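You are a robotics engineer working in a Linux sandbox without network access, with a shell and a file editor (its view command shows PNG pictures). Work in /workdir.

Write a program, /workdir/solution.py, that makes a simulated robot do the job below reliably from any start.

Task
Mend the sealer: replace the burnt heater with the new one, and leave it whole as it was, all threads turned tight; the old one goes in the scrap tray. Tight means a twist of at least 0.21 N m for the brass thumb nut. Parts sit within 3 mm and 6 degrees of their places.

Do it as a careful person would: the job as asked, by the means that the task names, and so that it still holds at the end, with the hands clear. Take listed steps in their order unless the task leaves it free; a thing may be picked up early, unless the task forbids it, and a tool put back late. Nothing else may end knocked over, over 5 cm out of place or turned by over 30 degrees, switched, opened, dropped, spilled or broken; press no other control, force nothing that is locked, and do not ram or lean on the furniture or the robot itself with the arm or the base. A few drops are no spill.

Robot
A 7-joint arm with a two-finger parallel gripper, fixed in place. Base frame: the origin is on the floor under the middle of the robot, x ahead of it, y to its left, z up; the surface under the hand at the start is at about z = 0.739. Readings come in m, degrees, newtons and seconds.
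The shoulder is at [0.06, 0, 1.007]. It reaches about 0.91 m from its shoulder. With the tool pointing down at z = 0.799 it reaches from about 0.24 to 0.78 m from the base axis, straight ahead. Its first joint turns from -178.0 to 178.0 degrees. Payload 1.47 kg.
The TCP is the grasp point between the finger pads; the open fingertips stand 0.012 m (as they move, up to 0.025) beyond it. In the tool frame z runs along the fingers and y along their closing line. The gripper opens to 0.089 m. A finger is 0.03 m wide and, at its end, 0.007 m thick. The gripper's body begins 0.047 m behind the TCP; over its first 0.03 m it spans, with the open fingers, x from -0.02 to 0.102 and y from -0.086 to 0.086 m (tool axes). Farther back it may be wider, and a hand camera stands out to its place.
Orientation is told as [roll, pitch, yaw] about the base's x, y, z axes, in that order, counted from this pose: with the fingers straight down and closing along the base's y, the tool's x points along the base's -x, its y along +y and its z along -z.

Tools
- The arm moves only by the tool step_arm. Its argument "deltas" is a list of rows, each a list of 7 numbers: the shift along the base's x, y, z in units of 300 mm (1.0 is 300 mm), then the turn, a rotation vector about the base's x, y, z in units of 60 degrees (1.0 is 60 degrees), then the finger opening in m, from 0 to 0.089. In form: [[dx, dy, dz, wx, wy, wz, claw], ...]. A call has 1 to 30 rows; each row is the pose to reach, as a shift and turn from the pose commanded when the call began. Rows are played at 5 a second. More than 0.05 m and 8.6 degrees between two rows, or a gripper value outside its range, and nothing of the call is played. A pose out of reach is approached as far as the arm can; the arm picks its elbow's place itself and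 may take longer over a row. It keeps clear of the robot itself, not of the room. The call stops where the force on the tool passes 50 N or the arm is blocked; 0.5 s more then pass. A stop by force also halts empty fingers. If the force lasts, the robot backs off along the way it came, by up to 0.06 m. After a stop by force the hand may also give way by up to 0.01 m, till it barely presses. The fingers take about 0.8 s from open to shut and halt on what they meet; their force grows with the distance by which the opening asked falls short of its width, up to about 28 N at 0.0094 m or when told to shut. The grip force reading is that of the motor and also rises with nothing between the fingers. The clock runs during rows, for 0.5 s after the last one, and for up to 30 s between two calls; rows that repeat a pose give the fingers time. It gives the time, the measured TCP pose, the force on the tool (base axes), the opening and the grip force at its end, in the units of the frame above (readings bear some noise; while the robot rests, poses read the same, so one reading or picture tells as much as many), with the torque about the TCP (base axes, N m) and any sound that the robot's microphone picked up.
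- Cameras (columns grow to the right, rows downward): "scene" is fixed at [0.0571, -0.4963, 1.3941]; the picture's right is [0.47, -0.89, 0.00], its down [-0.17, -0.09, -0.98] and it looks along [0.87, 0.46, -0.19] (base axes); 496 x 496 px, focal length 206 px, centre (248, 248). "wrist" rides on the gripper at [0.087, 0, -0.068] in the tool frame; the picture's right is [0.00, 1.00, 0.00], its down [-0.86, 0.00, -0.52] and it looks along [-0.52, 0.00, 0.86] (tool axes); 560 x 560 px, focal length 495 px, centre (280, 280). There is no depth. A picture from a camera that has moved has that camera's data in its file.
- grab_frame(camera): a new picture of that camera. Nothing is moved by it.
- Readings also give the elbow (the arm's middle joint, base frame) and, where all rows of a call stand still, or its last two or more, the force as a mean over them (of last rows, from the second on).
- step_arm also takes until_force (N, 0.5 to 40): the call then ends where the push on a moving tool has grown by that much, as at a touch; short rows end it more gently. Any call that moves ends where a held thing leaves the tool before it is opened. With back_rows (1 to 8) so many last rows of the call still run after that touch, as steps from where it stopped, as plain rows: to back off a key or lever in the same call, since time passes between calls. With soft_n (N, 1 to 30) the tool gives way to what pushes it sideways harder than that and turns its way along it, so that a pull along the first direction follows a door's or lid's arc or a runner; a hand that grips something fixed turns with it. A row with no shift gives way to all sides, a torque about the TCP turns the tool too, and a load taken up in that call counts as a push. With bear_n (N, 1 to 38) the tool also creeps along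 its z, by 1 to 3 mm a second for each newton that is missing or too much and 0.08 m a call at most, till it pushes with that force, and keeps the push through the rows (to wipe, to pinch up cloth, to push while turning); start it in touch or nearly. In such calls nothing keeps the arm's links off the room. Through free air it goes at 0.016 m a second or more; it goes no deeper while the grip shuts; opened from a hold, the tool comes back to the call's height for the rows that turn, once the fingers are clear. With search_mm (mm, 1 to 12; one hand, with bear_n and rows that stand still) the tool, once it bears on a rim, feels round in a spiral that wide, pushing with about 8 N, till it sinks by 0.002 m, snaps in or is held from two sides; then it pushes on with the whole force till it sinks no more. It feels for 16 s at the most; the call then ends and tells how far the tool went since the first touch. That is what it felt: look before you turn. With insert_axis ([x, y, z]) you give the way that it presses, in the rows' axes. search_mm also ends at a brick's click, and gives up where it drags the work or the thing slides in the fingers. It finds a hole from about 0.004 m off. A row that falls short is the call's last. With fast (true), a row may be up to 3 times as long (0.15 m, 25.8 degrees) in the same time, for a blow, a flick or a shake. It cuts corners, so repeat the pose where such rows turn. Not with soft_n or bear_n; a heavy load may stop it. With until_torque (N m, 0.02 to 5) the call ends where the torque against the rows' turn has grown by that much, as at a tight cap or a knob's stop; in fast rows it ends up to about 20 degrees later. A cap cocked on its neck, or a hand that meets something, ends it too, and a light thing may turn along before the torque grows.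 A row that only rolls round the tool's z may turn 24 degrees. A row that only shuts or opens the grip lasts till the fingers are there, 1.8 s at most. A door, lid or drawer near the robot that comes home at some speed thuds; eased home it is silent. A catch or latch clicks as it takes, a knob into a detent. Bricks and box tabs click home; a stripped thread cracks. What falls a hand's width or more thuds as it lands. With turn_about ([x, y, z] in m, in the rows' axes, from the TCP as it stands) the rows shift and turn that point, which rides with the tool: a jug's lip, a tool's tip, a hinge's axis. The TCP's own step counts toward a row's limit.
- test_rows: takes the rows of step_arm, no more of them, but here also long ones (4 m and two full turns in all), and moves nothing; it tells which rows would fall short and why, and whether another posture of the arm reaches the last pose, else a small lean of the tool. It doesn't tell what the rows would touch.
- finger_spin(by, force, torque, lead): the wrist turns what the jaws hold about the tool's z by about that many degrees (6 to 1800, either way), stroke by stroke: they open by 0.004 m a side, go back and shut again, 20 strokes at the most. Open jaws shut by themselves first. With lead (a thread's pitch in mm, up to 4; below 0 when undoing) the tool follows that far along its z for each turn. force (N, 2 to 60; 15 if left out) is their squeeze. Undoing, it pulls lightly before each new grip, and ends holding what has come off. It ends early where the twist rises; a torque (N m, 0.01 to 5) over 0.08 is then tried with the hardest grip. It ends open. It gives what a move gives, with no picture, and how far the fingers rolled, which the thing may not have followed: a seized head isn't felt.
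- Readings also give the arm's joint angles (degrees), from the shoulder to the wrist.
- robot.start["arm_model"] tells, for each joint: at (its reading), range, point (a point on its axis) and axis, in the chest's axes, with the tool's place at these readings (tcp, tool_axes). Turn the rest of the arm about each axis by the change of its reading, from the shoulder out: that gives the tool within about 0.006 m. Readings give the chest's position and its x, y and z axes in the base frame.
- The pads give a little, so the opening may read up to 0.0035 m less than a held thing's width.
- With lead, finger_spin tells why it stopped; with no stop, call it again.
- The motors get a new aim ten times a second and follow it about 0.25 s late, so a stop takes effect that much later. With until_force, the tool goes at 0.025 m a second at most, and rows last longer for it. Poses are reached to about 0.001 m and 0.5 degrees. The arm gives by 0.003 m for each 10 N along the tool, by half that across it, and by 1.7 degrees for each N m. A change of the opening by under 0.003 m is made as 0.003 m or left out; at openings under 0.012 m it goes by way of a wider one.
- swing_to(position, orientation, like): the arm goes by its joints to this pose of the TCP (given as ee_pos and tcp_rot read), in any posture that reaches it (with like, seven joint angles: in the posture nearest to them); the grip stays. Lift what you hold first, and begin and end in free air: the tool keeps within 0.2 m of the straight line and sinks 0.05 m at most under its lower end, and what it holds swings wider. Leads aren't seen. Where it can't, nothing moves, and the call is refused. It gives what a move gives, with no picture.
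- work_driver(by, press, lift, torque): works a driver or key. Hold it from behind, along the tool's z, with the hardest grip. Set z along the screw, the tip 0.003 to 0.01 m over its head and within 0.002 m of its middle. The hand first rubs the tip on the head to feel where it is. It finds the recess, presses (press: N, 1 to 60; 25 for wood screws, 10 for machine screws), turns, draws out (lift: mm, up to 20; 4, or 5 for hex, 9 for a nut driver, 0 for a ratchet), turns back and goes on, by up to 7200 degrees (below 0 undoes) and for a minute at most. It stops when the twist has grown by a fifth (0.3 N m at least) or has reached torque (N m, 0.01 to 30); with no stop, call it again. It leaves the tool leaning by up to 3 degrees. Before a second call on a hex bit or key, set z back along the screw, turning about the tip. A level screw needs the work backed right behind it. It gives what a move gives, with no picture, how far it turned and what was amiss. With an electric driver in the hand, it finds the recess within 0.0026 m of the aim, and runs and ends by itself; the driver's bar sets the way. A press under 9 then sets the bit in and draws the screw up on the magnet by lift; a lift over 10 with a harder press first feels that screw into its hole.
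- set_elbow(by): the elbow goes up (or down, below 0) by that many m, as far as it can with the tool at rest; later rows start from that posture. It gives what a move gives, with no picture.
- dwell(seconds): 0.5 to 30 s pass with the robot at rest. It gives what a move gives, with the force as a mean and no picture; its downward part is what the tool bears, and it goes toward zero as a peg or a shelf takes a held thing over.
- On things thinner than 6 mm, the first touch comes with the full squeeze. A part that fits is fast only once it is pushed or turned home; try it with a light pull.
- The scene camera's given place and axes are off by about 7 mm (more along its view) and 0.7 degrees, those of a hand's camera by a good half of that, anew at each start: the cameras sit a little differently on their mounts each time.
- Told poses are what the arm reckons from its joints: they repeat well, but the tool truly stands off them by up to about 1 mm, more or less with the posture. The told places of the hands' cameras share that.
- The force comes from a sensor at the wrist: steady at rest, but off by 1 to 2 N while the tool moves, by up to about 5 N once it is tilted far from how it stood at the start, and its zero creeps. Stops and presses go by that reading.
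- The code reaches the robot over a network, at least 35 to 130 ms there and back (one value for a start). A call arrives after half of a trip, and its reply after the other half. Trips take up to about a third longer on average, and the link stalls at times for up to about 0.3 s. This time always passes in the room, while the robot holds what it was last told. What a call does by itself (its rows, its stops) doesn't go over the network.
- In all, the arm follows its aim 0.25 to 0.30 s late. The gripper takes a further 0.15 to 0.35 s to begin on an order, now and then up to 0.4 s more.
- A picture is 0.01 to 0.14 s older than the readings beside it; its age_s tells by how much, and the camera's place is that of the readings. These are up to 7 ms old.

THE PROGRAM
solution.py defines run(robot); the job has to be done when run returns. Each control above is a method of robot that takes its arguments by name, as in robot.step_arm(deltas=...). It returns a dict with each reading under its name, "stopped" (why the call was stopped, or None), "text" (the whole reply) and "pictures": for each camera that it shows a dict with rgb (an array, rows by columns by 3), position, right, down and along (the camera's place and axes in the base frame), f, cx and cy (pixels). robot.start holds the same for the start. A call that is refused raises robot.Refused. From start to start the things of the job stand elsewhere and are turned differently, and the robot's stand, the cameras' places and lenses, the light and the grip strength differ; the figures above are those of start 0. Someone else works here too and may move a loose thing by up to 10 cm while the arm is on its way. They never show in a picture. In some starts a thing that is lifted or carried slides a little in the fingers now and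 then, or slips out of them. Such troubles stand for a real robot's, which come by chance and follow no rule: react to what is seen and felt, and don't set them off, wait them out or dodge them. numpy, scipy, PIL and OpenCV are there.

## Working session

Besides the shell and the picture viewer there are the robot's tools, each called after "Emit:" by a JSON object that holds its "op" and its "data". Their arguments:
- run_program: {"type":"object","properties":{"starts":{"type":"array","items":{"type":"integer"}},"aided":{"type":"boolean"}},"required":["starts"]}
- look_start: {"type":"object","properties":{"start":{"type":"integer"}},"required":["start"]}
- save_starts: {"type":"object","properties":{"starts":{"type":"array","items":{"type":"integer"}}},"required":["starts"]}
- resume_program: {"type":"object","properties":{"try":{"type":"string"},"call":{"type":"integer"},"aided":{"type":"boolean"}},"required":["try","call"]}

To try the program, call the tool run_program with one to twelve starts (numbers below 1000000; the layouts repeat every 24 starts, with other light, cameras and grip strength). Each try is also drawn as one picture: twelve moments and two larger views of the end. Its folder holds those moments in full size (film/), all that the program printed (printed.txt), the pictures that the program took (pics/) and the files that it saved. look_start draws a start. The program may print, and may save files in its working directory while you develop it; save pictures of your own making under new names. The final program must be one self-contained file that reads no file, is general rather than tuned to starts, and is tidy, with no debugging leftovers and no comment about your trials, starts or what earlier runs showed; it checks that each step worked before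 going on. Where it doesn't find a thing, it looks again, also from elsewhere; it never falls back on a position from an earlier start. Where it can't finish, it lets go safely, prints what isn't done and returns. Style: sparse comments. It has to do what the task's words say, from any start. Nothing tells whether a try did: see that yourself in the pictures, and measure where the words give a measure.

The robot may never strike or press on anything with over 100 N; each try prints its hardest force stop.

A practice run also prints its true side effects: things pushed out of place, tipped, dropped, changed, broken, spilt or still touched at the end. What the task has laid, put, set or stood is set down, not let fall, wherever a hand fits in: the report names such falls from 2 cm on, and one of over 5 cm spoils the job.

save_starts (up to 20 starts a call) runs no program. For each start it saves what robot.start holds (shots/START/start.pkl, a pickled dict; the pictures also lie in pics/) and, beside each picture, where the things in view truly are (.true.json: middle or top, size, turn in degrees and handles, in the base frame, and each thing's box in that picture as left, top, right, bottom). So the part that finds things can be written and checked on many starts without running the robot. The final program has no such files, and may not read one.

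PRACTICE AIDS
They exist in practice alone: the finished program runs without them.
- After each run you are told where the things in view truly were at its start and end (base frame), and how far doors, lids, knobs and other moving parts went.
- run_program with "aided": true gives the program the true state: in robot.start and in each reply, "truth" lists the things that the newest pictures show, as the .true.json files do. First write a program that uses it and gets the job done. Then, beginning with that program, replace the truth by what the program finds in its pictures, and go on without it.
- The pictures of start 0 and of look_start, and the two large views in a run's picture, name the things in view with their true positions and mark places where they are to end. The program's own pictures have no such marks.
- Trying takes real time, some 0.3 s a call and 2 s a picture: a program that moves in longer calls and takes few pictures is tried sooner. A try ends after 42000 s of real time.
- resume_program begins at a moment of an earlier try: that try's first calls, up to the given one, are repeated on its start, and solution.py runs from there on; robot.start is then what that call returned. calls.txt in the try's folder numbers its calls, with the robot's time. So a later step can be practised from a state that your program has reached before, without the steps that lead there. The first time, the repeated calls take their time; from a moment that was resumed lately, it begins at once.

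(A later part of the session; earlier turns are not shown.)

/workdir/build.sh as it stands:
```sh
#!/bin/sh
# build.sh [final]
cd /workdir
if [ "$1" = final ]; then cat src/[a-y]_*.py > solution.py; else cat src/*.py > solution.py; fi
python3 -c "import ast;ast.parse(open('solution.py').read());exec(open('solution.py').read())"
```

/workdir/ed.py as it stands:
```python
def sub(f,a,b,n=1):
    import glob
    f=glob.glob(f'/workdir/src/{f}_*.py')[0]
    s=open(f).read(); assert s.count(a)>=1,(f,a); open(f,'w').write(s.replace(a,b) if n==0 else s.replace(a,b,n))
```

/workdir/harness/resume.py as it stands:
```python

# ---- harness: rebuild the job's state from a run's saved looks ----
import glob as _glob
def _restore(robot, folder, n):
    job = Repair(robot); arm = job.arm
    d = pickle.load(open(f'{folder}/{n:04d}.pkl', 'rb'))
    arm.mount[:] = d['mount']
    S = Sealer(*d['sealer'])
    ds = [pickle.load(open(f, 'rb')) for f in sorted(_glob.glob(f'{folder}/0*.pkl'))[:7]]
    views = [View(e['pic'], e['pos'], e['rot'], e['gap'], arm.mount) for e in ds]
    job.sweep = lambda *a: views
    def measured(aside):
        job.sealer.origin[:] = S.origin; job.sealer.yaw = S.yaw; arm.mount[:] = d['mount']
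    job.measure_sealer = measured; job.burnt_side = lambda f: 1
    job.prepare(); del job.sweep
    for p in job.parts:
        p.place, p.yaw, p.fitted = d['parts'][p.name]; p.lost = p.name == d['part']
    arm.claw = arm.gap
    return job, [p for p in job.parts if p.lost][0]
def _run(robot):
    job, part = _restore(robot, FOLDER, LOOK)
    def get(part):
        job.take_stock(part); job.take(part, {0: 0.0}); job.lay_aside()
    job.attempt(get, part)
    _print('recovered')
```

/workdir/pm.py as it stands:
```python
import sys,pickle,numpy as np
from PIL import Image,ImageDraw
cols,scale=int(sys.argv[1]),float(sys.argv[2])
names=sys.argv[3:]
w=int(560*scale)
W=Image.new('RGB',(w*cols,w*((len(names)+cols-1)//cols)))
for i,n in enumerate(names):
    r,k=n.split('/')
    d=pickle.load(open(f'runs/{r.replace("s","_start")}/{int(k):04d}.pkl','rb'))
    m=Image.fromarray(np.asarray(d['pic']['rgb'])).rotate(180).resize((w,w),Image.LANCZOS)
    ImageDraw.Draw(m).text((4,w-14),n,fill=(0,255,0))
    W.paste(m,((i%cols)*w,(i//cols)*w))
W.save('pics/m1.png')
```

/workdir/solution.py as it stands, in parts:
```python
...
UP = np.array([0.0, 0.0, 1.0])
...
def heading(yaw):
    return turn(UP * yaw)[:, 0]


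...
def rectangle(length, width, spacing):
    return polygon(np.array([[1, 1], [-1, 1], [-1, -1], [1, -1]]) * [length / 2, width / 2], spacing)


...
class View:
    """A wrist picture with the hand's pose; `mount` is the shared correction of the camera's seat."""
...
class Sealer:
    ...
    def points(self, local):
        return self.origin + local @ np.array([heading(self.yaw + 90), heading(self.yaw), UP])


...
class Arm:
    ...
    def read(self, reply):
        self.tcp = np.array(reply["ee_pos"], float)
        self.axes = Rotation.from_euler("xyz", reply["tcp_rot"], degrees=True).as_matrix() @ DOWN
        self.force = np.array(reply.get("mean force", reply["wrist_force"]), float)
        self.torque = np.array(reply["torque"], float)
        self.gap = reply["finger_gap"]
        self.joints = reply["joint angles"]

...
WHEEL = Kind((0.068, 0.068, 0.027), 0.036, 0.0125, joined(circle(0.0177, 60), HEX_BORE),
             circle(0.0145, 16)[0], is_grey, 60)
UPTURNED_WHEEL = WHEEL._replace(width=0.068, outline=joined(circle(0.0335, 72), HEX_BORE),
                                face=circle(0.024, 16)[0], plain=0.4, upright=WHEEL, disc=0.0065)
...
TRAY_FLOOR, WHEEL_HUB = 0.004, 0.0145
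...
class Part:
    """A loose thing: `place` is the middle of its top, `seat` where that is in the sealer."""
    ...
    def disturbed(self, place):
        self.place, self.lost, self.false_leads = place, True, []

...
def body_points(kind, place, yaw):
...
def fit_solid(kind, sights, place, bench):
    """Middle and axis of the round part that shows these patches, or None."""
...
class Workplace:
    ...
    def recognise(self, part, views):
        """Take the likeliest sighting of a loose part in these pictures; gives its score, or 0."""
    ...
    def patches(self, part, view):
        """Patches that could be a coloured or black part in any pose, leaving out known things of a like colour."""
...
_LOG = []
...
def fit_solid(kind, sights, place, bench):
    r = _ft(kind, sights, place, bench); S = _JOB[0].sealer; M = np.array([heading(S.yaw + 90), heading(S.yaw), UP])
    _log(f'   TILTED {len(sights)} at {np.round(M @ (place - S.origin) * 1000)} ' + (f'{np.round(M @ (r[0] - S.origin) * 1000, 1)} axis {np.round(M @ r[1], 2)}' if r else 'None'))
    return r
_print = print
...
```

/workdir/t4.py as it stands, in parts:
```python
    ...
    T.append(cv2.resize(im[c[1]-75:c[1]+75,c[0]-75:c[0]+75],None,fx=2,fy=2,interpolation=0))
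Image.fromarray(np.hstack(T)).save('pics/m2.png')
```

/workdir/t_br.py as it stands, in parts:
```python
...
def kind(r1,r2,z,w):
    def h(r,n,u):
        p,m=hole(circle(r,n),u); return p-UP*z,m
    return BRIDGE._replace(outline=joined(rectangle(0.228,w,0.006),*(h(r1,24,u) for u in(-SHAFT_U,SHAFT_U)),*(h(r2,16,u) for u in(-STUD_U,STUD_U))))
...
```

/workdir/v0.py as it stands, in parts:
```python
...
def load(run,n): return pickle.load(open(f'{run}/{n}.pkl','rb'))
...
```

Emit:
{"op": "run_program", "data": {"starts": [1,4,8,14], "aided": true}}

```text
start 1: the program ran to its end; ended at 743 s after 405 calls; force stops 0; side effects: none; picture: runs/050_start1/film.png
truly, at the start (base frame, m): insulating washer middle [0.654, -0.172, 0.794], turned -86.0 degrees; insulating washer middle [0.658, -0.241, 0.794], turned -86.0 degrees; heater middle [0.537, -0.164, 0.76], turned -85.0 degrees; heater middle [0.658, -0.241, 0.81], turned -86.0 degrees; knurled fin wheel middle [0.654, -0.172, 0.835], turned -86.0 degrees; knurled fin wheel middle [0.658, -0.241, 0.835], turned -86.0 degrees; bearing bridge middle [0.656, -0.207, 0.866], turned -86.0 degrees; brass thumb nut middle [0.65, -0.107, 0.879], turned -86.0 degrees; brass thumb nut middle [0.662, -0.307, 0.879], turned -86.0 degrees; burnt heater middle [0.654, -0.172, 0.81], turned -86.0 degrees; scrap tray top [0.824, 0.164, 0.753], turned -86.0 degrees
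truly, at the end (base frame, m): insulating washer middle [0.654, -0.172, 0.794], turned -86.0 degrees; insulating washer middle [0.658, -0.241, 0.794], turned -86.0 degrees; heater middle [0.537, -0.164, 0.76], turned -85.0 degrees; heater middle [0.658, -0.241, 0.81], turned -86.0 degrees; knurled fin wheel middle [0.539, 0.067, 0.763], turned -116.0 degrees; knurled fin wheel middle [0.658, -0.241, 0.835], turned -86.0 degrees; bronze wheel collar middle [0.527, -0.054, 0.755], turned -86.0 degrees; bronze wheel collar middle [0.658, -0.241, 0.854], turned -86.0 degrees; bearing bridge middle [0.436, -0.22, 0.754], turned -86.0 degrees; brass thumb nut middle [0.643, 0.014, 0.757], turned -39.0 degrees; brass thumb nut middle [0.545, -0.373, 0.757], turned -47.0 degrees; burnt heater middle [0.654, -0.172, 0.81], turned -86.0 degrees; scrap tray top [0.824, 0.164, 0.753], turned -86.0 degrees; scrap tray middle [0.824, 0.164, 0.764], turned -86.0 degrees
Trying again: a move was stopped (stopped in row 3: the held thing left the tool; the commanded pose is now th
Trying again: a move was stopped (stopped in row 3: the held thing left the tool; the commanded pose is now th
[(372, -98, 0)][(372, -98, 0)] [][(223, -174, 0)] [(387, -97, 0)][(387, -97, 0)] [(375, -110, 0)][(374, -109, 0)] [(382, -98, 0)][(383, -95, 0)]

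start 4: the program ran to its end; ended at 833 s after 516 calls; force stops 0; side effects: none; picture: runs/050_start4/film.png
truly, at the start (base frame, m): insulating washer middle [0.646, -0.144, 0.777], turned -86.0 degrees; insulating washer middle [0.651, -0.213, 0.777], turned -86.0 degrees; heater middle [0.515, 0.101, 0.743], turned 56.0 degrees; heater middle [0.651, -0.213, 0.793], turned -86.0 degrees; knurled fin wheel middle [0.646, -0.144, 0.817], turned -86.0 degrees; knurled fin wheel middle [0.651, -0.213, 0.817], turned -86.0 degrees; bronze wheel collar middle [0.651, -0.213, 0.837], turned -86.0 degrees; bearing bridge middle [0.648, -0.179, 0.849], turned -86.0 degrees; brass thumb nut middle [0.641, -0.079, 0.861], turned -86.0 degrees; brass thumb nut middle [0.656, -0.278, 0.861], turned -86.0 degrees; burnt heater middle [0.646, -0.144, 0.793], turned -86.0 degrees; scrap tray top [0.81, 0.195, 0.736], turned -86.0 degrees
truly, at the end (base frame, m): heater middle [0.515, 0.101, 0.743], turned 56.0 degrees; knurled fin wheel middle [0.626, 0.195, 0.766], turned -176.0 degrees; knurled fin wheel middle [0.651, -0.213, 0.817], turned -86.0 degrees; bronze wheel collar middle [0.434, 0.006, 0.738], turned -86.0 degrees; bearing bridge middle [0.487, -0.171, 0.737], turned -86.0 degrees; brass thumb nut middle [0.631, 0.041, 0.74], turned -35.0 degrees; burnt heater middle [0.646, -0.144, 0.793], turned -86.0 degrees; scrap tray top [0.81, 0.195, 0.736], turned -86.0 degrees
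Trying again: the wheel was not found
Trying again: the wheel was not found
[(425, 0, 0)][(424, -1, 0)] [(374, 6, 90)] the wheel was not found

start 8: the program ran to its end; ended at 708 s after 390 calls; force stops 0; side effects: none; picture: runs/050_start8/film.png
truly, at the start (base frame, m): insulating washer middle [0.264, -0.597, 0.783], turned -143.0 degrees; heater middle [0.238, -0.472, 0.749], turned 96.0 degrees; knurled fin wheel middle [0.264, -0.597, 0.824], turned -143.0 degrees; knurled fin wheel middle [0.209, -0.639, 0.824], turned -143.0 degrees; bronze wheel collar middle [0.264, -0.597, 0.843], turned -143.0 degrees; bearing bridge middle [0.236, -0.618, 0.855], turned -143.0 degrees; brass thumb nut middle [0.316, -0.557, 0.868], turned -143.0 degrees; brass thumb nut middle [0.157, -0.679, 0.868], turned -143.0 degrees; burnt heater middle [0.264, -0.597, 0.799], turned -143.0 degrees; scrap tray top [0.638, -0.551, 0.742], turned -143.0 degrees
truly, at the end (base frame, m): heater middle [0.238, -0.472, 0.749], turned 96.0 degrees; knurled fin wheel middle [0.466, -0.393, 0.752], turned -143.0 degrees; knurled fin wheel middle [0.209, -0.639, 0.824], turned -143.0 degrees; bronze wheel collar middle [0.335, -0.418, 0.744], turned -143.0 degrees; bronze wheel collar middle [0.209, -0.639, 0.843], turned -143.0 degrees; bearing bridge middle [0.103, -0.443, 0.743], turned -143.0 degrees; brass thumb nut middle [0.412, -0.485, 0.746], turned -97.0 degrees; brass thumb nut middle [0.037, -0.619, 0.746], turned -101.0 degrees; burnt heater middle [0.264, -0.597, 0.799], turned -143.0 degrees; scrap tray top [0.638, -0.551, 0.742], turned -143.0 degrees; scrap tray middle [0.638, -0.551, 0.753], turned -143.0 degrees; leaflet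 middle [0.419, -0.825, 0.871], turned -145.0 degrees
Trying again: the wheel was not gripped
[(424, -37, 0)][(337, -81, 0)] [(433, -39, 0)][(320, -40, 0)] [(404, -40, 0)][(403, -39, 0)] [(412, -41, 0)][(412, -42, 0)] [(420, -39, 0)][(421, -39, 0)]

start 14: the program ran to its end; ended at 751 s after 400 calls; force stops 0; side effects: none; picture: runs/050_start14/film.png
truly, at the start (base frame, m): insulating washer middle [0.713, 0.122, 0.783], turned -55.0 degrees; insulating washer middle [0.753, 0.065, 0.783], turned -55.0 degrees; heater middle [0.635, -0.001, 0.749], turned 98.0 degrees; heater middle [0.753, 0.065, 0.799], turned -55.0 degrees; knurled fin wheel middle [0.713, 0.122, 0.824], turned -55.0 degrees; knurled fin wheel middle [0.753, 0.065, 0.824], turned -55.0 degrees; bronze wheel collar middle [0.713, 0.122, 0.843], turned -55.0 degrees; bronze wheel collar middle [0.753, 0.065, 0.843], turned -55.0 degrees; bearing bridge middle [0.733, 0.093, 0.855], turned -55.0 degrees; brass thumb nut middle [0.676, 0.175, 0.868], turned -55.0 degrees; brass thumb nut middle [0.79, 0.011, 0.868], turned -55.0 degrees; burnt heater middle [0.713, 0.122, 0.799], turned -55.0 degrees; scrap tray top [0.551, 0.288, 0.742], turned 83.0 degrees
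truly, at the end (base frame, m): heater middle [0.635, -0.001, 0.749], turned 98.0 degrees; knurled fin wheel middle [0.402, 0.253, 0.752], turned -54.0 degrees; knurled fin wheel middle [0.753, 0.065, 0.824], turned -55.0 degrees; bronze wheel collar middle [0.587, -0.082, 0.744], turned -55.0 degrees; bronze wheel collar middle [0.753, 0.065, 0.843], turned -55.0 degrees; bearing bridge middle [0.484, 0.065, 0.743], turned -55.0 degrees; brass thumb nut middle [0.538, 0.128, 0.746], turned -11.0 degrees; burnt heater middle [0.713, 0.122, 0.799], turned -55.0 degrees; scrap tray top [0.551, 0.288, 0.742], turned 83.0 degrees; scrap tray middle [0.551, 0.288, 0.753], turned 83.0 degrees
[(440, -181, 0)][(440, -181, 0)] [(407, -184, 0)][(407, -185, 0)] [(462, -180, 0)][(462, -180, 0)] [(429, -180, 0)][(430, -181, 0)] [(425, -181, 0)][(425, -181, 0)]
```

```bash
cd /workdir && grep -A8 -B3 "TRUTH fell.*90" runs/050_start4/log.txt | cut -c1-110; n=$(grep -A8 "TRUTH fell.*90" runs/050_start4/log.txt | grep LOOK | awk '{printf "050s4/%s ",$1}'); python3 pm.py 3 0.8 $n
```

```text
260 t473 drop.jaws p351.5,-0.1,82.2 r-0.4,-51.7,94.0 F0.1,-0.1,-0.1 T0.02,-0.01,-0.02 g80.0 q-39,51,49,102,21,
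261 t477 drop p351.5,-0.1,82.2 r-0.4,-51.7,94.0 F0.1,-0.1,-0.2 T0.03,0.00,-0.03 g80.0 q-39,51,49,102,21,46,69 
262 t478 drop.rise.travel p351.5,-0.3,149.8 r-0.4,-51.7,94.0 F0.2,0.0,-0.3 T0.02,0.00,-0.02 g80.0 q-41,44,52,1
TRUTH fell [(374, 6, 90)]
264 t484 get.take_stock.find_again.locate.search.look_at.go_over p363.8,-15.5,220.8 r0.3,25.3,-161.1 F0.1,-0.2
265 t485 get.take_stock.find_again.locate.search.look_at.go_over.raise_elbow p364.0,-15.3,220.9 r0.1,25.2,-161
266 LOOK get.take_stock.find_again.locate.search.look_at wheel
   FIND 0.33 [-35.5 134.8 -16.5] y73.6 | 0.31 [-1.9  3.6 -0.9] y53.5
   FIND 0.27 [5.6 5.3 2.6] y44.3 | 0.26 [  1.9 -11.4   0.9] y24.7
267 t490 get.take_stock.find_again.locate.search.look_at.go_over p334.8,-2.9,299.3 r0.0,30.2,-91.3 F0.1,-0.1,0
268 t491 get.take_stock.find_again.locate.search.look_at.go_over.raise_elbow p334.8,-2.9,299.6 r0.0,30.3,-91.3
269 LOOK get.take_stock.find_again.locate.search.look_at wheel
```

View /workdir/pics/m1.png

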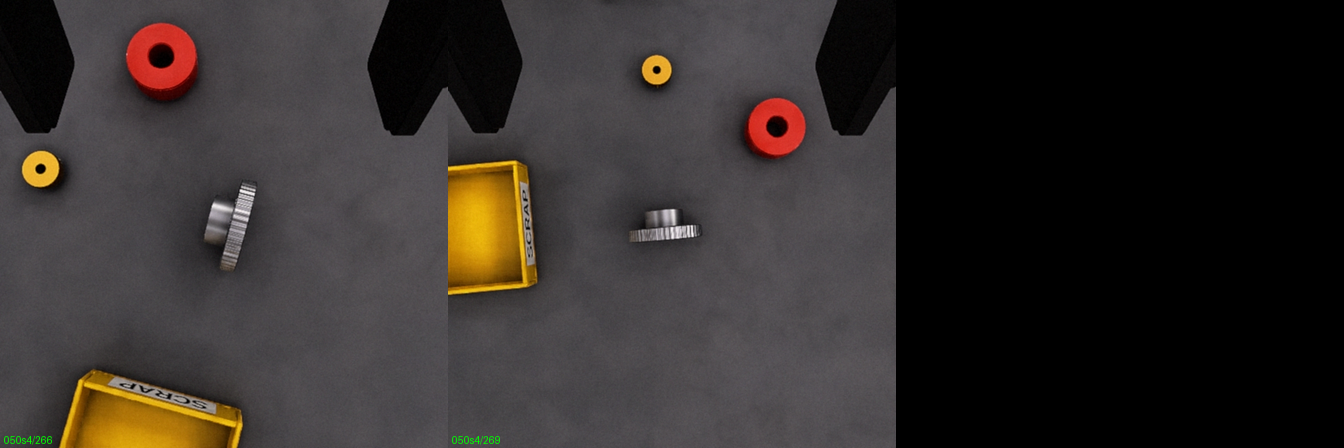

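```bash
cd /workdir && python3 - <<'E'
from ed import sub
sub('d','''        rings = [(radius, half), (radius, half - 0.01), (0.0085, -half)]
''','''        rings = [(radius, half), (radius, half - 0.01), (0.0085, -half)]
    elif kind is WHEEL:
        rings = [(kind.width / 2, half), (radius, half - WHEEL_HUB), (radius, -half)]
''')
sub('d','''        tinted &= (red > 1.2 * blue + 2) | (red < 0.2 * level)
''','''        tinted &= (red > 1.2 * blue + 2) | (red < 0.2 * level)
    elif kind is WHEEL:
        tinted &= (red > level) | (ndimage.morphological_gradient(red, 3) > 0.15 * level)
''')
sub('e','''        """Patches that could be a coloured or black part in any pose, leaving out known things of a like colour."""
        known = [body_points(other.kind, other.place, other.yaw) for other in self.parts
                 if not (other.lost or other is part or other.kind.colour is is_grey)]
''','''        """Patches that could be a round part in any pose, leaving out known things of a like colour."""
        known = [body_points(other.kind, other.place, other.yaw) for other in self.parts
                 if not (other.lost or other is part or other.kind.colour is is_grey and part.kind is not WHEEL)]
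''')
sub('e','''            known.append(self.sealer.points(rectangle(0.285, 0.108, 0.008)[0]))
''','''            known.append(self.sealer.points(rectangle(0.285, 0.108, 0.008)[0]))
        elif part.kind is WHEEL:
            known += self.fixtures
''')
sub('f','''        elif part.kind is WHEEL:
            upturned = Part(part.name, UPTURNED_WHEEL, fitted=False)
            if self.recognise(upturned, views) > max(seen, WHEEL.plain) + 0.25:
                part.kind = UPTURNED_WHEEL
                part.disturbed(upturned.place)
                return True
        elif not part.kind.upright:
''','''        elif not part.kind.upright:
            upturned = Part(part.name, UPTURNED_WHEEL, fitted=False)
            if part.kind is WHEEL and self.recognise(upturned, views) > max(seen, WHEEL.plain) + 0.25:
                part.kind = UPTURNED_WHEEL
                part.disturbed(upturned.place)
                return True
''')
E
./build.sh; cat harness/resume.py >> solution.py; echo "FOLDER='/workdir/runs/050_start4'; LOOK=266" >> solution.py
cat > t16.py <<'E'
src=open('solution.py').read(); exec(src)
from PIL import Image
class R:
    Refused=ValueError
    start=dict(ee_pos=[.5,0,1.1],tcp_rot=[0,0,0],wrist_force=[0,0,0],torque=[0,0,0],finger_gap=.088,**{'joint angles':[0]*7})
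job,part=_restore(R(),FOLDER,LOOK); S=job.sealer; M = np.array([heading(S.yaw + 90), heading(S.yaw), UP])
ns=[int(l.split()[0]) for l in open(FOLDER+'/log.txt') if ' LOOK ' in l and int(l.split()[0])>=LOOK]
sights=[];ims=[]
for n in ns[:27]:
    d=pickle.load(open(f'{FOLDER}/{n:04d}.pkl','rb')); v=View(d['pic'],d['pos'],d['rot'],d['gap'],d['mount'])
    ps=job.patches(part,v); _print(n,[np.round(M@(p-S.origin)*1000)[:2].tolist() for p,_ in ps],end='; ')
    if 'look_at' in d['where']:
        im=v.rgb.clip(0,255).astype(np.uint8).copy()
        for p,px in ps: sights.append((v,px)); im[px[:,1],px[:,0],1]=200; place=p
        ims.append(im[180:380,180:380])
r=fit_solid(WHEEL,sights,place,S.origin[2]); _print(_LOG[-1])
Image.fromarray(np.hstack(ims)).resize((1200,400)).save('pics/m2.png')
E
python3 t16.py
```

```text
266 [[377.0, 5.0]]; 269 [[376.0, 3.0]]; 271 [[379.0, 5.0]]; 275 []; 278 [[366.0, 3.0]]; 281 [[68.0, 461.0], [378.0, 6.0]]; 284 []; 287 []; 290 []; 293 []; 297 []; 300 []; 303 []; 306 []; 309 [[384.0, 5.0]]; 312 [[374.0, 7.0]]; 315 [[364.0, 6.0]]; 318 []; 321 []; 325 []; 328 []; 331 [[370.0, 4.0]]; 334 [[379.0, 5.0]]; 337 []; 340 []; 343 []; 346 [];    TILTED 3 at [379.   5.  20.] None
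```

View /workdir/pics/m2.png

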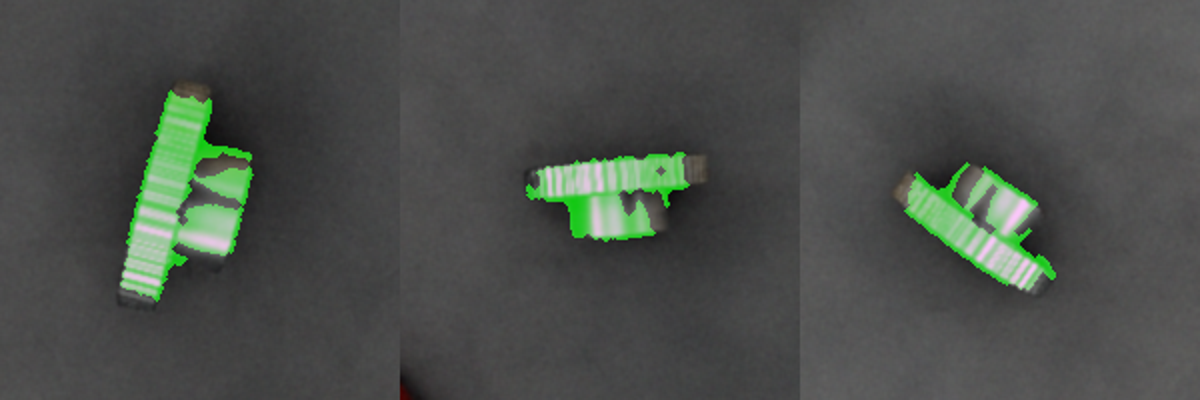

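```bash
cd /workdir && python3 - <<'E'
from ed import sub
sub('d','''    elif kind is WHEEL:
        tinted &= (red > level) | (ndimage.morphological_gradient(red, 3) > 0.15 * level)
''','')
sub('d','''(np.abs(view.rgb - level).max(-1) > 0.4 * level)
''','''(np.abs(view.rgb - level).max(-1) > 0.4 * level)
    if kind is WHEEL:
        mask = (red > 1.5 * level) | (ndimage.morphological_gradient(red, 3) > 0.2 * level)
''')
E
./build.sh; cat harness/resume.py >> solution.py; echo "FOLDER='/workdir/runs/050_start4'; LOOK=266" >> solution.py; python3 t16.py
```

```text
266 [[377.0, 4.0]]; 269 [[376.0, 6.0]]; 271 [[379.0, 6.0]]; 275 []; 278 [[366.0, 7.0]]; 281 [[69.0, 462.0], [379.0, 4.0]]; 284 []; 287 []; 290 []; 293 []; 297 []; 300 []; 303 []; 306 []; 309 [[386.0, 6.0]]; 312 [[374.0, 7.0]]; 315 [[363.0, 10.0]]; 318 []; 321 []; 325 []; 328 []; 331 [[370.0, 6.0]]; 334 [[381.0, 5.0]]; 337 []; 340 []; 343 []; 346 [];    TILTED 3 at [379.   6.  20.] [373.9   5.5  34. ] axis [-1.   -0.01 -0.  ]
```

View /workdir/pics/m2.png

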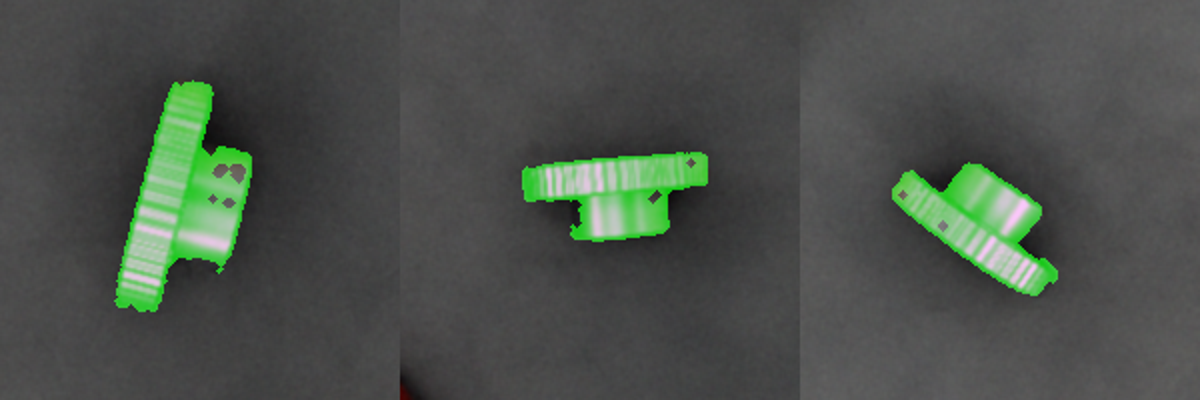

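Emit:
{"op": "resume_program", "data": {"try": "050_start4", "call": 263, "aided": true}}

```text
start 4: the program ran to its end; ended at 562 s after 36 calls; force stops 0; side effects: none; picture: runs/051_start4/film.png
truly, at the start (base frame, m): insulating washer middle [0.646, -0.144, 0.777], turned -86.0 degrees; insulating washer middle [0.651, -0.213, 0.777], turned -86.0 degrees; heater middle [0.515, 0.101, 0.743], turned 56.0 degrees; heater middle [0.651, -0.213, 0.793], turned -86.0 degrees; knurled fin wheel middle [0.646, -0.144, 0.817], turned -86.0 degrees; knurled fin wheel middle [0.651, -0.213, 0.817], turned -86.0 degrees; bronze wheel collar middle [0.651, -0.213, 0.837], turned -86.0 degrees; bearing bridge middle [0.648, -0.179, 0.849], turned -86.0 degrees; brass thumb nut middle [0.641, -0.079, 0.861], turned -86.0 degrees; brass thumb nut middle [0.656, -0.278, 0.861], turned -86.0 degrees; burnt heater middle [0.646, -0.144, 0.793], turned -86.0 degrees; scrap tray top [0.81, 0.195, 0.736], turned -86.0 degrees
truly, at the end (base frame, m): heater middle [0.515, 0.101, 0.743], turned 56.0 degrees; knurled fin wheel middle [0.622, 0.161, 0.745], turned -85.0 degrees; bronze wheel collar middle [0.434, 0.006, 0.738], turned -86.0 degrees; bearing bridge middle [0.487, -0.171, 0.737], turned -86.0 degrees; scrap tray top [0.81, 0.195, 0.736], turned -86.0 degrees; scrap tray middle [0.81, 0.195, 0.747], turned -86.0 degrees
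recovered
```

```bash
cd /workdir; sed 's/get.take_stock.find_again.//; s/ q-\?[0-9][-0-9,]*//; s/ T[-0-9.,]* / /' runs/051_start4/log.txt | cut -c1-130 | grep -v "^   FIND" | head -40
```

```text
1 t493 locate.search.look_at.go_over p363.0,-15.1,221.3 r0.0,24.6,-161.5 F0.4,-0.1,0.0 g88.8  
2 t494 locate.search.look_at.go_over.raise_elbow p363.8,-14.7,220.8 r0.0,24.6,-161.5 F0.3,-0.1,-0.2 g88.8  
3 LOOK locate.search.look_at wheel
4 t499 locate.lay_out.inspect.look_at.go_over p345.9,18.4,178.8 r-0.1,4.9,119.3 F0.2,-0.1,0.2 g88.8  
5 LOOK locate.lay_out.inspect.look_at wheel
6 t503 locate.lay_out.inspect.look_at.go_over p375.2,-4.1,183.0 r0.2,19.8,-160.9 F0.2,-0.2,0.0 g88.8  
7 t504 locate.lay_out.inspect.look_at.go_over.raise_elbow p375.3,-4.0,182.9 r0.1,19.8,-160.8 F0.0,-0.2,0.1 g88.8  
8 LOOK locate.lay_out.inspect.look_at wheel
9 t508 locate.lay_out.inspect.look_at.go_over p411.2,0.4,178.9 r0.0,4.7,-80.8 F0.2,-0.1,0.0 g88.8  
10 t509 locate.lay_out.inspect.look_at.go_over.raise_elbow p411.1,0.7,178.8 r0.0,4.7,-80.8 F0.4,-0.1,0.0 g88.8  
11 LOOK locate.lay_out.inspect.look_at wheel
   TILTED 3 at [377.   3.  20.] [373.4   5.4  34.7] axis [-1.   -0.01  0.06]
12 t513 locate.lay_out.lay_flat.feel_down.go_over p366.2,5.1,90.9 r-0.3,47.6,-86.6 F0.2,-0.1,0.0 g82.0  
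13 t517 locate.lay_out.lay_flat.feel_down p365.5,5.7,41.3 r-0.3,47.6,-86.6 F0.2,-0.1,0.1 g82.0  
14 t519 locate.lay_out.lay_flat.tip_down.jaws p365.6,5.5,41.4 r-0.2,47.5,-86.5 F0.1,-0.3,0.1 g66.8  
15 t521 locate.lay_out.lay_flat.tip_down.travel p365.7,5.3,71.2 r-0.3,47.9,-86.7 F0.3,-0.2,-4.1 g66.8  
16 t524 locate.lay_out.lay_flat.tip_down.put_tilted.go_over p344.8,1.0,83.0 r0.2,-30.0,-94.3 F0.3,-0.3,-4.2 g66.8  
17 t526 locate.lay_out.lay_flat.tip_down.put_tilted.travel p344.5,0.7,53.2 r0.1,-30.0,-94.3 F0.4,-0.1,-4.0 g66.8  
18 t532 locate.lay_out.lay_flat.tip_down.put_tilted p344.4,1.0,30.0 r0.2,-30.0,-94.2 F0.7,0.1,-3.1 g66.8  stopped in row 26: the f
19 t533 locate.lay_out.lay_flat.tip_down.put_tilted.let_go.jaws p344.4,1.0,30.1 r0.2,-30.0,-94.2 F0.5,-0.1,-0.1 g86.8  
20 t534 locate.lay_out.lay_flat.tip_down.put_tilted.travel p344.4,0.7,31.9 r0.1,-30.0,-94.2 F0.6,0.0,-0.1 g86.8  
21 t535 locate.lay_out.lay_flat.tip_down.travel p344.3,0.9,81.6 r0.1,-30.0,-94.2 F0.4,-0.3,-0.3 g86.8  
22 t540 locate.locate.search.look_at.go_over p337.4,-15.6,221.8 r0.0,24.6,-164.1 F0.6,-0.2,0.0 g86.8  
23 LOOK locate.locate.search.look_at wheel
24 t545 get.take.pick_up.go_over p341.3,-0.3,98.4 r0.0,-0.2,92.8 F0.6,-0.1,-0.1 g86.8  
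25 LOOK get.take.pick_up.sight wheel
26 t547 get.take.pick_up.reach_down.travel p340.4,0.2,63.6 r-0.1,-0.3,91.2 F0.5,0.1,0.1 g51.6  
27 t549 get.take.pick_up.reach_down p341.2,0.1,39.0 r-0.1,-0.3,91.3 F0.5,-0.1,-0.1 g51.6  
28 t551 get.take.pick_up.close_on.jaws p341.1,-0.0,39.2 r-0.1,-0.3,91.2 F0.5,0.8,0.1 g35.6  
29 LOOK get.take.pick_up.sight wheel
30 t552 get.take.pick_up.travel p340.9,-0.6,68.5 r-0.1,-0.3,91.3 F0.4,0.0,-4.0 g35.6  
31 t555 get.lay_aside.set_down.go_over p341.0,-0.8,78.9 r-0.4,-0.6,107.7 F0.6,-0.1,-3.8 g35.6  
32 LOOK get.lay_aside.set_down.has_slid wheel true-held wheel [-0.1  0.4  0.4] yaw -85.0 tilt 0
33 t557 get.lay_aside.set_down p341.0,-0.6,44.4 r-0.3,-0.6,107.7 F0.6,-0.1,-3.7 g35.6  
34 t560 get.lay_aside.set_down p341.0,-0.3,39.3 r-0.3,-0.6,107.7 F0.4,0.1,-2.0 g35.6  stopped in row 9: the force on the tool chan
35 t561 get.lay_aside.set_down.let_go.jaws p341.0,-0.3,39.4 r-0.3,-0.6,107.7 F0.5,0.0,0.0 g52.0  
36 t562 get.lay_aside.set_down.travel p340.6,-0.4,89.6 r-0.3,-0.6,107.6 F0.6,-0.3,-0.1 g52.0  
```

```bash
cd /workdir && ./build.sh
```

```text
(no output)
```

Emit:
{"op": "run_program", "data": {"starts": [179,180,181,182,183,184,185,186,187,188,189,190]}}

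```text
start 179: the program ran to its end; ended at 985 s after 515 calls; force stops 0; side effects: none; picture: runs/052_start179/film.png
truly, at the start (base frame, m): insulating washer middle [0.551, 0.387, 0.786], turned -42.0 degrees; insulating washer middle [0.602, 0.341, 0.786], turned -42.0 degrees; heater middle [0.537, 0.222, 0.752], turned 35.0 degrees; heater middle [0.602, 0.341, 0.802], turned -42.0 degrees; knurled fin wheel middle [0.551, 0.387, 0.827], turned -42.0 degrees; knurled fin wheel middle [0.602, 0.341, 0.827], turned -42.0 degrees; bronze wheel collar middle [0.551, 0.387, 0.846], turned -42.0 degrees; bronze wheel collar middle [0.602, 0.341, 0.846], turned -42.0 degrees; bearing bridge middle [0.577, 0.364, 0.858], turned -42.0 degrees; brass thumb nut middle [0.502, 0.431, 0.871], turned -42.0 degrees; brass thumb nut middle [0.651, 0.297, 0.871], turned -42.0 degrees; burnt heater middle [0.551, 0.388, 0.802], turned -42.0 degrees; scrap tray top [0.36, 0.498, 0.745], turned -100.0 degrees; scrap tray middle [0.36, 0.498, 0.756], turned -100.0 degrees
truly, at the end (base frame, m): heater middle [0.551, 0.387, 0.802], turned 95.0 degrees; heater middle [0.602, 0.341, 0.802], turned -42.0 degrees; knurled fin wheel middle [0.551, 0.388, 0.827], turned -42.0 degrees; knurled fin wheel middle [0.602, 0.341, 0.827], turned -42.0 degrees; bearing bridge middle [0.576, 0.364, 0.858], turned -42.0 degrees; burnt heater middle [0.36, 0.498, 0.756], turned -41.0 degrees; scrap tray top [0.36, 0.498, 0.745], turned -100.0 degrees
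The sealer is mended.

start 180: the program ran to its end; ended at 1247 s after 632 calls; force stops 0; side effects: none; picture: runs/052_start180/film.png
truly, at the start (base frame, m): heater middle [0.181, -0.582, 0.754], turned 84.0 degrees; knurled fin wheel middle [0.33, -0.62, 0.828], turned -140.0 degrees; knurled fin wheel middle [0.278, -0.665, 0.828], turned -140.0 degrees; bearing bridge middle [0.304, -0.642, 0.86], turned -140.0 degrees; brass thumb nut middle [0.38, -0.578, 0.872], turned -140.0 degrees; brass thumb nut middle [0.228, -0.707, 0.872], turned -140.0 degrees; scrap tray top [0.702, -0.555, 0.747], turned -140.0 degrees
truly, at the end (base frame, m): knurled fin wheel middle [0.331, -0.62, 0.828], turned -139.0 degrees; knurled fin wheel middle [0.278, -0.665, 0.828], turned -140.0 degrees; bearing bridge middle [0.304, -0.642, 0.86], turned -140.0 degrees; brass thumb nut middle [0.38, -0.578, 0.872], turned -119.0 degrees; brass thumb nut middle [0.228, -0.707, 0.872], turned -150.0 degrees; burnt heater middle [0.695, -0.55, 0.758], turned -53.0 degrees; scrap tray top [0.702, -0.555, 0.747], turned -140.0 degrees
Trying again: something is in the way of the burnt heater
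Trying again: the new heater slid in the fingers
The sealer is mended.

start 181: the program ran to its end; ended at 958 s after 515 calls; force stops 0; side effects: none; picture: runs/052_start181/film.png
truly, at the start (base frame, m): heater middle [0.552, -0.607, 0.757], turned -42.0 degrees; knurled fin wheel middle [0.516, -0.467, 0.832], turned -133.0 degrees; knurled fin wheel middle [0.469, -0.517, 0.832], turned -133.0 degrees; bearing bridge middle [0.492, -0.492, 0.863], turned -133.0 degrees; brass thumb nut middle [0.561, -0.42, 0.876], turned -133.0 degrees; brass thumb nut middle [0.424, -0.565, 0.876], turned -133.0 degrees; scrap tray top [0.669, -0.256, 0.75], turned -33.0 degrees
truly, at the end (base frame, m): knurled fin wheel middle [0.516, -0.467, 0.832], turned -133.0 degrees; knurled fin wheel middle [0.469, -0.517, 0.832], turned -133.0 degrees; bearing bridge middle [0.492, -0.492, 0.863], turned -133.0 degrees; brass thumb nut middle [0.561, -0.42, 0.876], turned -141.0 degrees; brass thumb nut middle [0.424, -0.565, 0.876], turned -133.0 degrees; burnt heater middle [0.667, -0.256, 0.761], turned -133.0 degrees; scrap tray top [0.669, -0.256, 0.75], turned -33.0 degrees
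The sealer is mended.

start 182: the program ran to its end; ended at 1147 s after 574 calls; force stops 0; side effects: none; picture: runs/052_start182/film.png
truly, at the start (base frame, m): insulating washer middle [0.713, 0.122, 0.793], turned -55.0 degrees; heater middle [0.635, -0.001, 0.759], turned 98.0 degrees; knurled fin wheel middle [0.713, 0.122, 0.834], turned -55.0 degrees; knurled fin wheel middle [0.753, 0.065, 0.834], turned -55.0 degrees; bearing bridge middle [0.733, 0.093, 0.865], turned -55.0 degrees; brass thumb nut middle [0.676, 0.175, 0.878], turned -55.0 degrees; burnt heater middle [0.713, 0.122, 0.809], turned -55.0 degrees; scrap tray top [0.551, 0.288, 0.752], turned 83.0 degrees; scrap tray middle [0.551, 0.288, 0.763], turned 83.0 degrees
truly, at the end (base frame, m): heater middle [0.714, 0.122, 0.809], turned 143.0 degrees; knurled fin wheel middle [0.713, 0.121, 0.834], turned -55.0 degrees; knurled fin wheel middle [0.753, 0.065, 0.834], turned -55.0 degrees; bearing bridge middle [0.733, 0.093, 0.865], turned -55.0 degrees; burnt heater middle [0.55, 0.288, 0.763], turned -37.0 degrees; scrap tray top [0.551, 0.288, 0.752], turned 83.0 degrees; scrap tray middle [0.551, 0.288, 0.763], turned 83.0 degrees
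The sealer is mended.

start 183: the program ran to its end; ended at 1004 s after 534 calls; force stops 0; side effects: none; picture: runs/052_start183/film.png
truly, at the start (base frame, m): insulating washer middle [0.524, 0.448, 0.794], turned -33.0 degrees; insulating washer middle [0.582, 0.411, 0.794], turned -33.0 degrees; heater middle [0.434, 0.369, 0.76], turned -116.0 degrees; heater middle [0.582, 0.411, 0.81], turned -33.0 degrees; knurled fin wheel middle [0.524, 0.448, 0.835], turned -33.0 degrees; knurled fin wheel middle [0.582, 0.411, 0.835], turned -33.0 degrees; bronze wheel collar middle [0.524, 0.448, 0.854], turned -33.0 degrees; bronze wheel collar middle [0.582, 0.411, 0.854], turned -33.0 degrees; bearing bridge middle [0.553, 0.43, 0.866], turned -33.0 degrees; brass thumb nut middle [0.468, 0.483, 0.879], turned -33.0 degrees; brass thumb nut middle [0.637, 0.376, 0.879], turned -33.0 degrees; burnt heater middle [0.523, 0.448, 0.81], turned -33.0 degrees; scrap tray top [0.355, 0.613, 0.753], turned -125.0 degrees
truly, at the end (base frame, m): knurled fin wheel middle [0.524, 0.448, 0.835], turned -32.0 degrees; knurled fin wheel middle [0.582, 0.411, 0.835], turned -33.0 degrees; bearing bridge middle [0.553, 0.43, 0.866], turned -32.0 degrees; brass thumb nut middle [0.468, 0.483, 0.879], turned -14.0 degrees; brass thumb nut middle [0.637, 0.376, 0.879], turned -11.0 degrees; burnt heater middle [0.355, 0.613, 0.764], turned -32.0 degrees; scrap tray top [0.355, 0.613, 0.753], turned -125.0 degrees
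Trying again: the burnt heater slid in the fingers
The sealer is mended.

start 184: the program ran to its end; ended at 1035 s after 551 calls; force stops 0; side effects: none; picture: runs/052_start184/film.png
truly, at the start (base frame, m): insulating washer middle [0.615, -0.292, 0.782], turned -104.0 degrees; insulating washer middle [0.598, -0.359, 0.782], turned -104.0 degrees; heater middle [0.708, -0.35, 0.748], turned -10.0 degrees; heater middle [0.598, -0.359, 0.798], turned -104.0 degrees; knurled fin wheel middle [0.615, -0.292, 0.823], turned -104.0 degrees; knurled fin wheel middle [0.598, -0.359, 0.823], turned -104.0 degrees; bronze wheel collar middle [0.615, -0.292, 0.842], turned -104.0 degrees; bronze wheel collar middle [0.598, -0.359, 0.842], turned -104.0 degrees; bearing bridge middle [0.606, -0.325, 0.854], turned -104.0 degrees; brass thumb nut middle [0.631, -0.228, 0.867], turned -104.0 degrees; brass thumb nut middle [0.581, -0.422, 0.867], turned -104.0 degrees; burnt heater middle [0.615, -0.292, 0.798], turned -104.0 degrees; scrap tray top [0.88, -0.024, 0.741], turned -104.0 degrees
truly, at the end (base frame, m): knurled fin wheel middle [0.615, -0.292, 0.823], turned -104.0 degrees; knurled fin wheel middle [0.598, -0.359, 0.823], turned -104.0 degrees; bearing bridge middle [0.607, -0.325, 0.854], turned -104.0 degrees; brass thumb nut middle [0.631, -0.228, 0.867], turned -85.0 degrees; brass thumb nut middle [0.581, -0.422, 0.867], turned -84.0 degrees; burnt heater middle [0.88, -0.023, 0.752], turned -14.0 degrees; scrap tray top [0.88, -0.024, 0.741], turned -104.0 degrees
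Trying again: the wheel was not gripped
Trying again: the right thumb nut did not get tight
The sealer is mended.

start 185: the program ran to its end; ended at 1727 s after 1048 calls; force stops 0; side effects: none; picture: runs/052_start185/film.png
truly, at the start (base frame, m): insulating washer middle [0.61, 0.349, 0.777], turned -48.0 degrees; insulating washer middle [0.656, 0.297, 0.777], turned -48.0 degrees; heater middle [0.439, 0.273, 0.743], turned 148.0 degrees; heater middle [0.656, 0.298, 0.793], turned -48.0 degrees; knurled fin wheel middle [0.61, 0.349, 0.818], turned -48.0 degrees; knurled fin wheel middle [0.656, 0.297, 0.818], turned -48.0 degrees; bronze wheel collar middle [0.61, 0.349, 0.837], turned -48.0 degrees; bronze wheel collar middle [0.656, 0.297, 0.837], turned -48.0 degrees; bearing bridge middle [0.633, 0.323, 0.849], turned -48.0 degrees; brass thumb nut middle [0.567, 0.398, 0.862], turned -48.0 degrees; brass thumb nut middle [0.7, 0.249, 0.862], turned -48.0 degrees; burnt heater middle [0.61, 0.349, 0.793], turned -48.0 degrees; scrap tray top [0.534, 0.718, 0.736], turned -48.0 degrees
truly, at the end (base frame, m): knurled fin wheel middle [0.61, 0.349, 0.818], turned -48.0 degrees; knurled fin wheel middle [0.656, 0.297, 0.818], turned -48.0 degrees; bearing bridge middle [0.633, 0.323, 0.849], turned -48.0 degrees; brass thumb nut middle [0.567, 0.398, 0.862], turned -33.0 degrees; brass thumb nut middle [0.7, 0.249, 0.862], turned -27.0 degrees; burnt heater middle [0.324, 0.369, 0.743], turned 175.0 degrees; scrap tray top [0.534, 0.718, 0.736], turned -48.0 degrees
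Trying again: no grip on the burnt heater suits where it has to go
Trying again: no grip on the burnt heater suits where it has to go
Trying again: no grip on the burnt heater suits where it has to go
Trying again: no grip on the burnt heater suits where it has to go
Trying again: no grip on the burnt heater suits where it has to go
Trying again: no grip on the burnt heater suits where it has to go
Trying again: no grip on the burnt heater suits where it has to go
Going on although no grip on the burnt heater suits where it has to go.
Not done: put the burnt heater in the scrap tray.

start 186: the program ran to its end; ended at 1003 s after 538 calls; force stops 0; side effects: none; picture: runs/052_start186/film.png
truly, at the start (base frame, m): insulating washer middle [0.662, 0.183, 0.776], turned -54.0 degrees; insulating washer middle [0.702, 0.126, 0.776], turned -54.0 degrees; heater middle [0.548, 0.123, 0.742], turned -74.0 degrees; knurled fin wheel middle [0.662, 0.183, 0.817], turned -54.0 degrees; knurled fin wheel middle [0.702, 0.126, 0.817], turned -54.0 degrees; bronze wheel collar middle [0.662, 0.183, 0.836], turned -54.0 degrees; bearing bridge middle [0.682, 0.155, 0.848], turned -54.0 degrees; brass thumb nut middle [0.624, 0.236, 0.861], turned -54.0 degrees; brass thumb nut middle [0.741, 0.073, 0.861], turned -54.0 degrees; burnt heater middle [0.662, 0.183, 0.792], turned -54.0 degrees; scrap tray top [0.627, 0.558, 0.735], turned -54.0 degrees
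truly, at the end (base frame, m): knurled fin wheel middle [0.662, 0.183, 0.817], turned -55.0 degrees; knurled fin wheel middle [0.702, 0.126, 0.817], turned -54.0 degrees; bearing bridge middle [0.683, 0.154, 0.848], turned -54.0 degrees; brass thumb nut middle [0.624, 0.236, 0.861], turned -34.0 degrees; brass thumb nut middle [0.741, 0.073, 0.861], turned -37.0 degrees; burnt heater middle [0.627, 0.557, 0.746], turned 56.0 degrees; scrap tray top [0.627, 0.558, 0.735], turned -54.0 degrees
Trying again: the new heater is not where it was
The sealer is mended.

start 187: the program ran to its end; ended at 1002 s after 533 calls; force stops 0; side effects: none; picture: runs/052_start187/film.png
truly, at the start (base frame, m): insulating washer middle [0.669, -0.16, 0.776], turned -82.0 degrees; insulating washer middle [0.678, -0.228, 0.776], turned -82.0 degrees; heater middle [0.498, -0.149, 0.742], turned 40.0 degrees; heater middle [0.678, -0.228, 0.792], turned -82.0 degrees; knurled fin wheel middle [0.669, -0.16, 0.817], turned -82.0 degrees; knurled fin wheel middle [0.678, -0.228, 0.817], turned -82.0 degrees; bronze wheel collar middle [0.669, -0.16, 0.836], turned -82.0 degrees; bronze wheel collar middle [0.678, -0.228, 0.836], turned -82.0 degrees; bearing bridge middle [0.673, -0.194, 0.848], turned -82.0 degrees; brass thumb nut middle [0.66, -0.095, 0.861], turned -82.0 degrees; brass thumb nut middle [0.687, -0.293, 0.861], turned -82.0 degrees; burnt heater middle [0.669, -0.16, 0.792], turned -82.0 degrees; scrap tray top [0.812, 0.188, 0.735], turned -82.0 degrees
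truly, at the end (base frame, m): heater middle [0.678, -0.228, 0.792], turned -82.0 degrees; knurled fin wheel middle [0.669, -0.16, 0.817], turned -83.0 degrees; knurled fin wheel middle [0.678, -0.228, 0.817], turned -82.0 degrees; bearing bridge middle [0.674, -0.195, 0.848], turned -82.0 degrees; brass thumb nut middle [0.687, -0.293, 0.861], turned -100.0 degrees; burnt heater middle [0.812, 0.189, 0.746], turned -2.0 degrees; scrap tray top [0.812, 0.188, 0.735], turned -82.0 degrees
The sealer is mended.

start 188: the program ran to its end; ended at 909 s after 498 calls; force stops 0; side effects: none; picture: runs/052_start188/film.png
truly, at the start (base frame, m): insulating washer middle [0.624, 0.277, 0.776], turned -50.0 degrees; insulating washer middle [0.669, 0.224, 0.776], turned -50.0 degrees; heater middle [0.474, 0.42, 0.742], turned -54.0 degrees; heater middle [0.669, 0.224, 0.792], turned -50.0 degrees; knurled fin wheel middle [0.624, 0.277, 0.816], turned -50.0 degrees; knurled fin wheel middle [0.669, 0.224, 0.816], turned -50.0 degrees; bronze wheel collar middle [0.624, 0.277, 0.836], turned -50.0 degrees; bronze wheel collar middle [0.669, 0.224, 0.836], turned -50.0 degrees; bearing bridge middle [0.646, 0.25, 0.848], turned -50.0 degrees; brass thumb nut middle [0.581, 0.327, 0.86], turned -50.0 degrees; brass thumb nut middle [0.711, 0.174, 0.86], turned -50.0 degrees; burnt heater middle [0.624, 0.277, 0.792], turned -50.0 degrees; scrap tray top [0.557, 0.648, 0.735], turned -50.0 degrees
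truly, at the end (base frame, m): knurled fin wheel middle [0.624, 0.277, 0.816], turned -50.0 degrees; knurled fin wheel middle [0.669, 0.224, 0.816], turned -50.0 degrees; bearing bridge middle [0.647, 0.251, 0.848], turned -50.0 degrees; brass thumb nut middle [0.581, 0.327, 0.86], turned 26.0 degrees; brass thumb nut middle [0.475, 0.169, 0.738], turned 30.0 degrees; burnt heater middle [0.557, 0.648, 0.746], turned 42.0 degrees; scrap tray top [0.557, 0.648, 0.735], turned -50.0 degrees
Trying again: a move was stopped (stopped in row 5: the held thing left the tool; the commanded pose is now th
Trying again: a move was stopped (stopped in row 3: the held thing left the tool; the commanded pose is now th
Trying again: a move was stopped (stopped in row 3: the held thing left the tool; the commanded pose is now th
Trying again: a move was stopped (stopped in row 3: the held thing left the tool; the commanded pose is now th
Trying again: it found no way there; nothing moved
Trying again: it found no way there; nothing moved
Trying again: it found no way there; nothing moved
Trying again: it found no way there; nothing moved
Trying again: it found no way there; nothing moved
Trying again: it found no way there; nothing moved
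Trying again: it found no way there; nothing moved
Stopped because it found no way there; nothing moved.
Not done: screw on the right thumb nut; turn the right thumb nut tight; turn the left thumb nut tight; check t

start 189: the program ran to its end; ended at 1031 s after 531 calls; force stops 0; side effects: none; picture: runs/052_start189/film.png
truly, at the start (base frame, m): insulating washer middle [0.653, 0.232, 0.78], turned -52.0 degrees; insulating washer middle [0.696, 0.178, 0.78], turned -52.0 degrees; heater middle [0.567, 0.117, 0.746], turned 160.0 degrees; heater middle [0.696, 0.178, 0.796], turned -52.0 degrees; knurled fin wheel middle [0.653, 0.232, 0.82], turned -52.0 degrees; knurled fin wheel middle [0.696, 0.178, 0.82], turned -52.0 degrees; bearing bridge middle [0.675, 0.205, 0.852], turned -52.0 degrees; brass thumb nut middle [0.613, 0.284, 0.864], turned -52.0 degrees; brass thumb nut middle [0.737, 0.127, 0.864], turned -52.0 degrees; burnt heater middle [0.653, 0.232, 0.796], turned -52.0 degrees; scrap tray top [0.6, 0.605, 0.739], turned -52.0 degrees
truly, at the end (base frame, m): knurled fin wheel middle [0.653, 0.232, 0.82], turned -51.0 degrees; knurled fin wheel middle [0.696, 0.178, 0.82], turned -52.0 degrees; bearing bridge middle [0.675, 0.205, 0.852], turned -52.0 degrees; brass thumb nut middle [0.613, 0.284, 0.864], turned -31.0 degrees; brass thumb nut middle [0.737, 0.127, 0.864], turned -33.0 degrees; burnt heater middle [0.596, 0.602, 0.75], turned 48.0 degrees; scrap tray top [0.6, 0.605, 0.739], turned -52.0 degrees
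Trying again: a move was stopped (stopped in row 12: the held thing left the tool; the commanded pose is now t
The sealer is mended.

start 190: the program ran to its end; ended at 1199 s after 572 calls; force stops 0; side effects: none; picture: runs/052_start190/film.png
truly, at the start (base frame, m): insulating washer middle [0.467, -0.525, 0.782], turned -122.0 degrees; insulating washer middle [0.43, -0.584, 0.782], turned -122.0 degrees; heater middle [0.326, -0.532, 0.748], turned 154.0 degrees; heater middle [0.43, -0.584, 0.798], turned -122.0 degrees; knurled fin wheel middle [0.467, -0.525, 0.822], turned -122.0 degrees; knurled fin wheel middle [0.43, -0.584, 0.822], turned -122.0 degrees; bronze wheel collar middle [0.467, -0.525, 0.842], turned -122.0 degrees; bronze wheel collar middle [0.43, -0.584, 0.842], turned -122.0 degrees; bearing bridge middle [0.448, -0.555, 0.854], turned -122.0 degrees; brass thumb nut middle [0.501, -0.47, 0.866], turned -122.0 degrees; brass thumb nut middle [0.396, -0.64, 0.866], turned -122.0 degrees; burnt heater middle [0.467, -0.525, 0.798], turned -122.0 degrees; scrap tray top [0.799, -0.348, 0.741], turned -122.0 degrees
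truly, at the end (base frame, m): knurled fin wheel middle [0.467, -0.525, 0.822], turned -122.0 degrees; knurled fin wheel middle [0.43, -0.584, 0.822], turned -122.0 degrees; bearing bridge middle [0.449, -0.555, 0.854], turned -122.0 degrees; brass thumb nut middle [0.501, -0.47, 0.866], turned -100.0 degrees; brass thumb nut middle [0.396, -0.64, 0.866], turned -57.0 degrees; burnt heater middle [0.8, -0.348, 0.752], turned -16.0 degrees; scrap tray top [0.799, -0.348, 0.741], turned -122.0 degrees
The sealer is mended.
```

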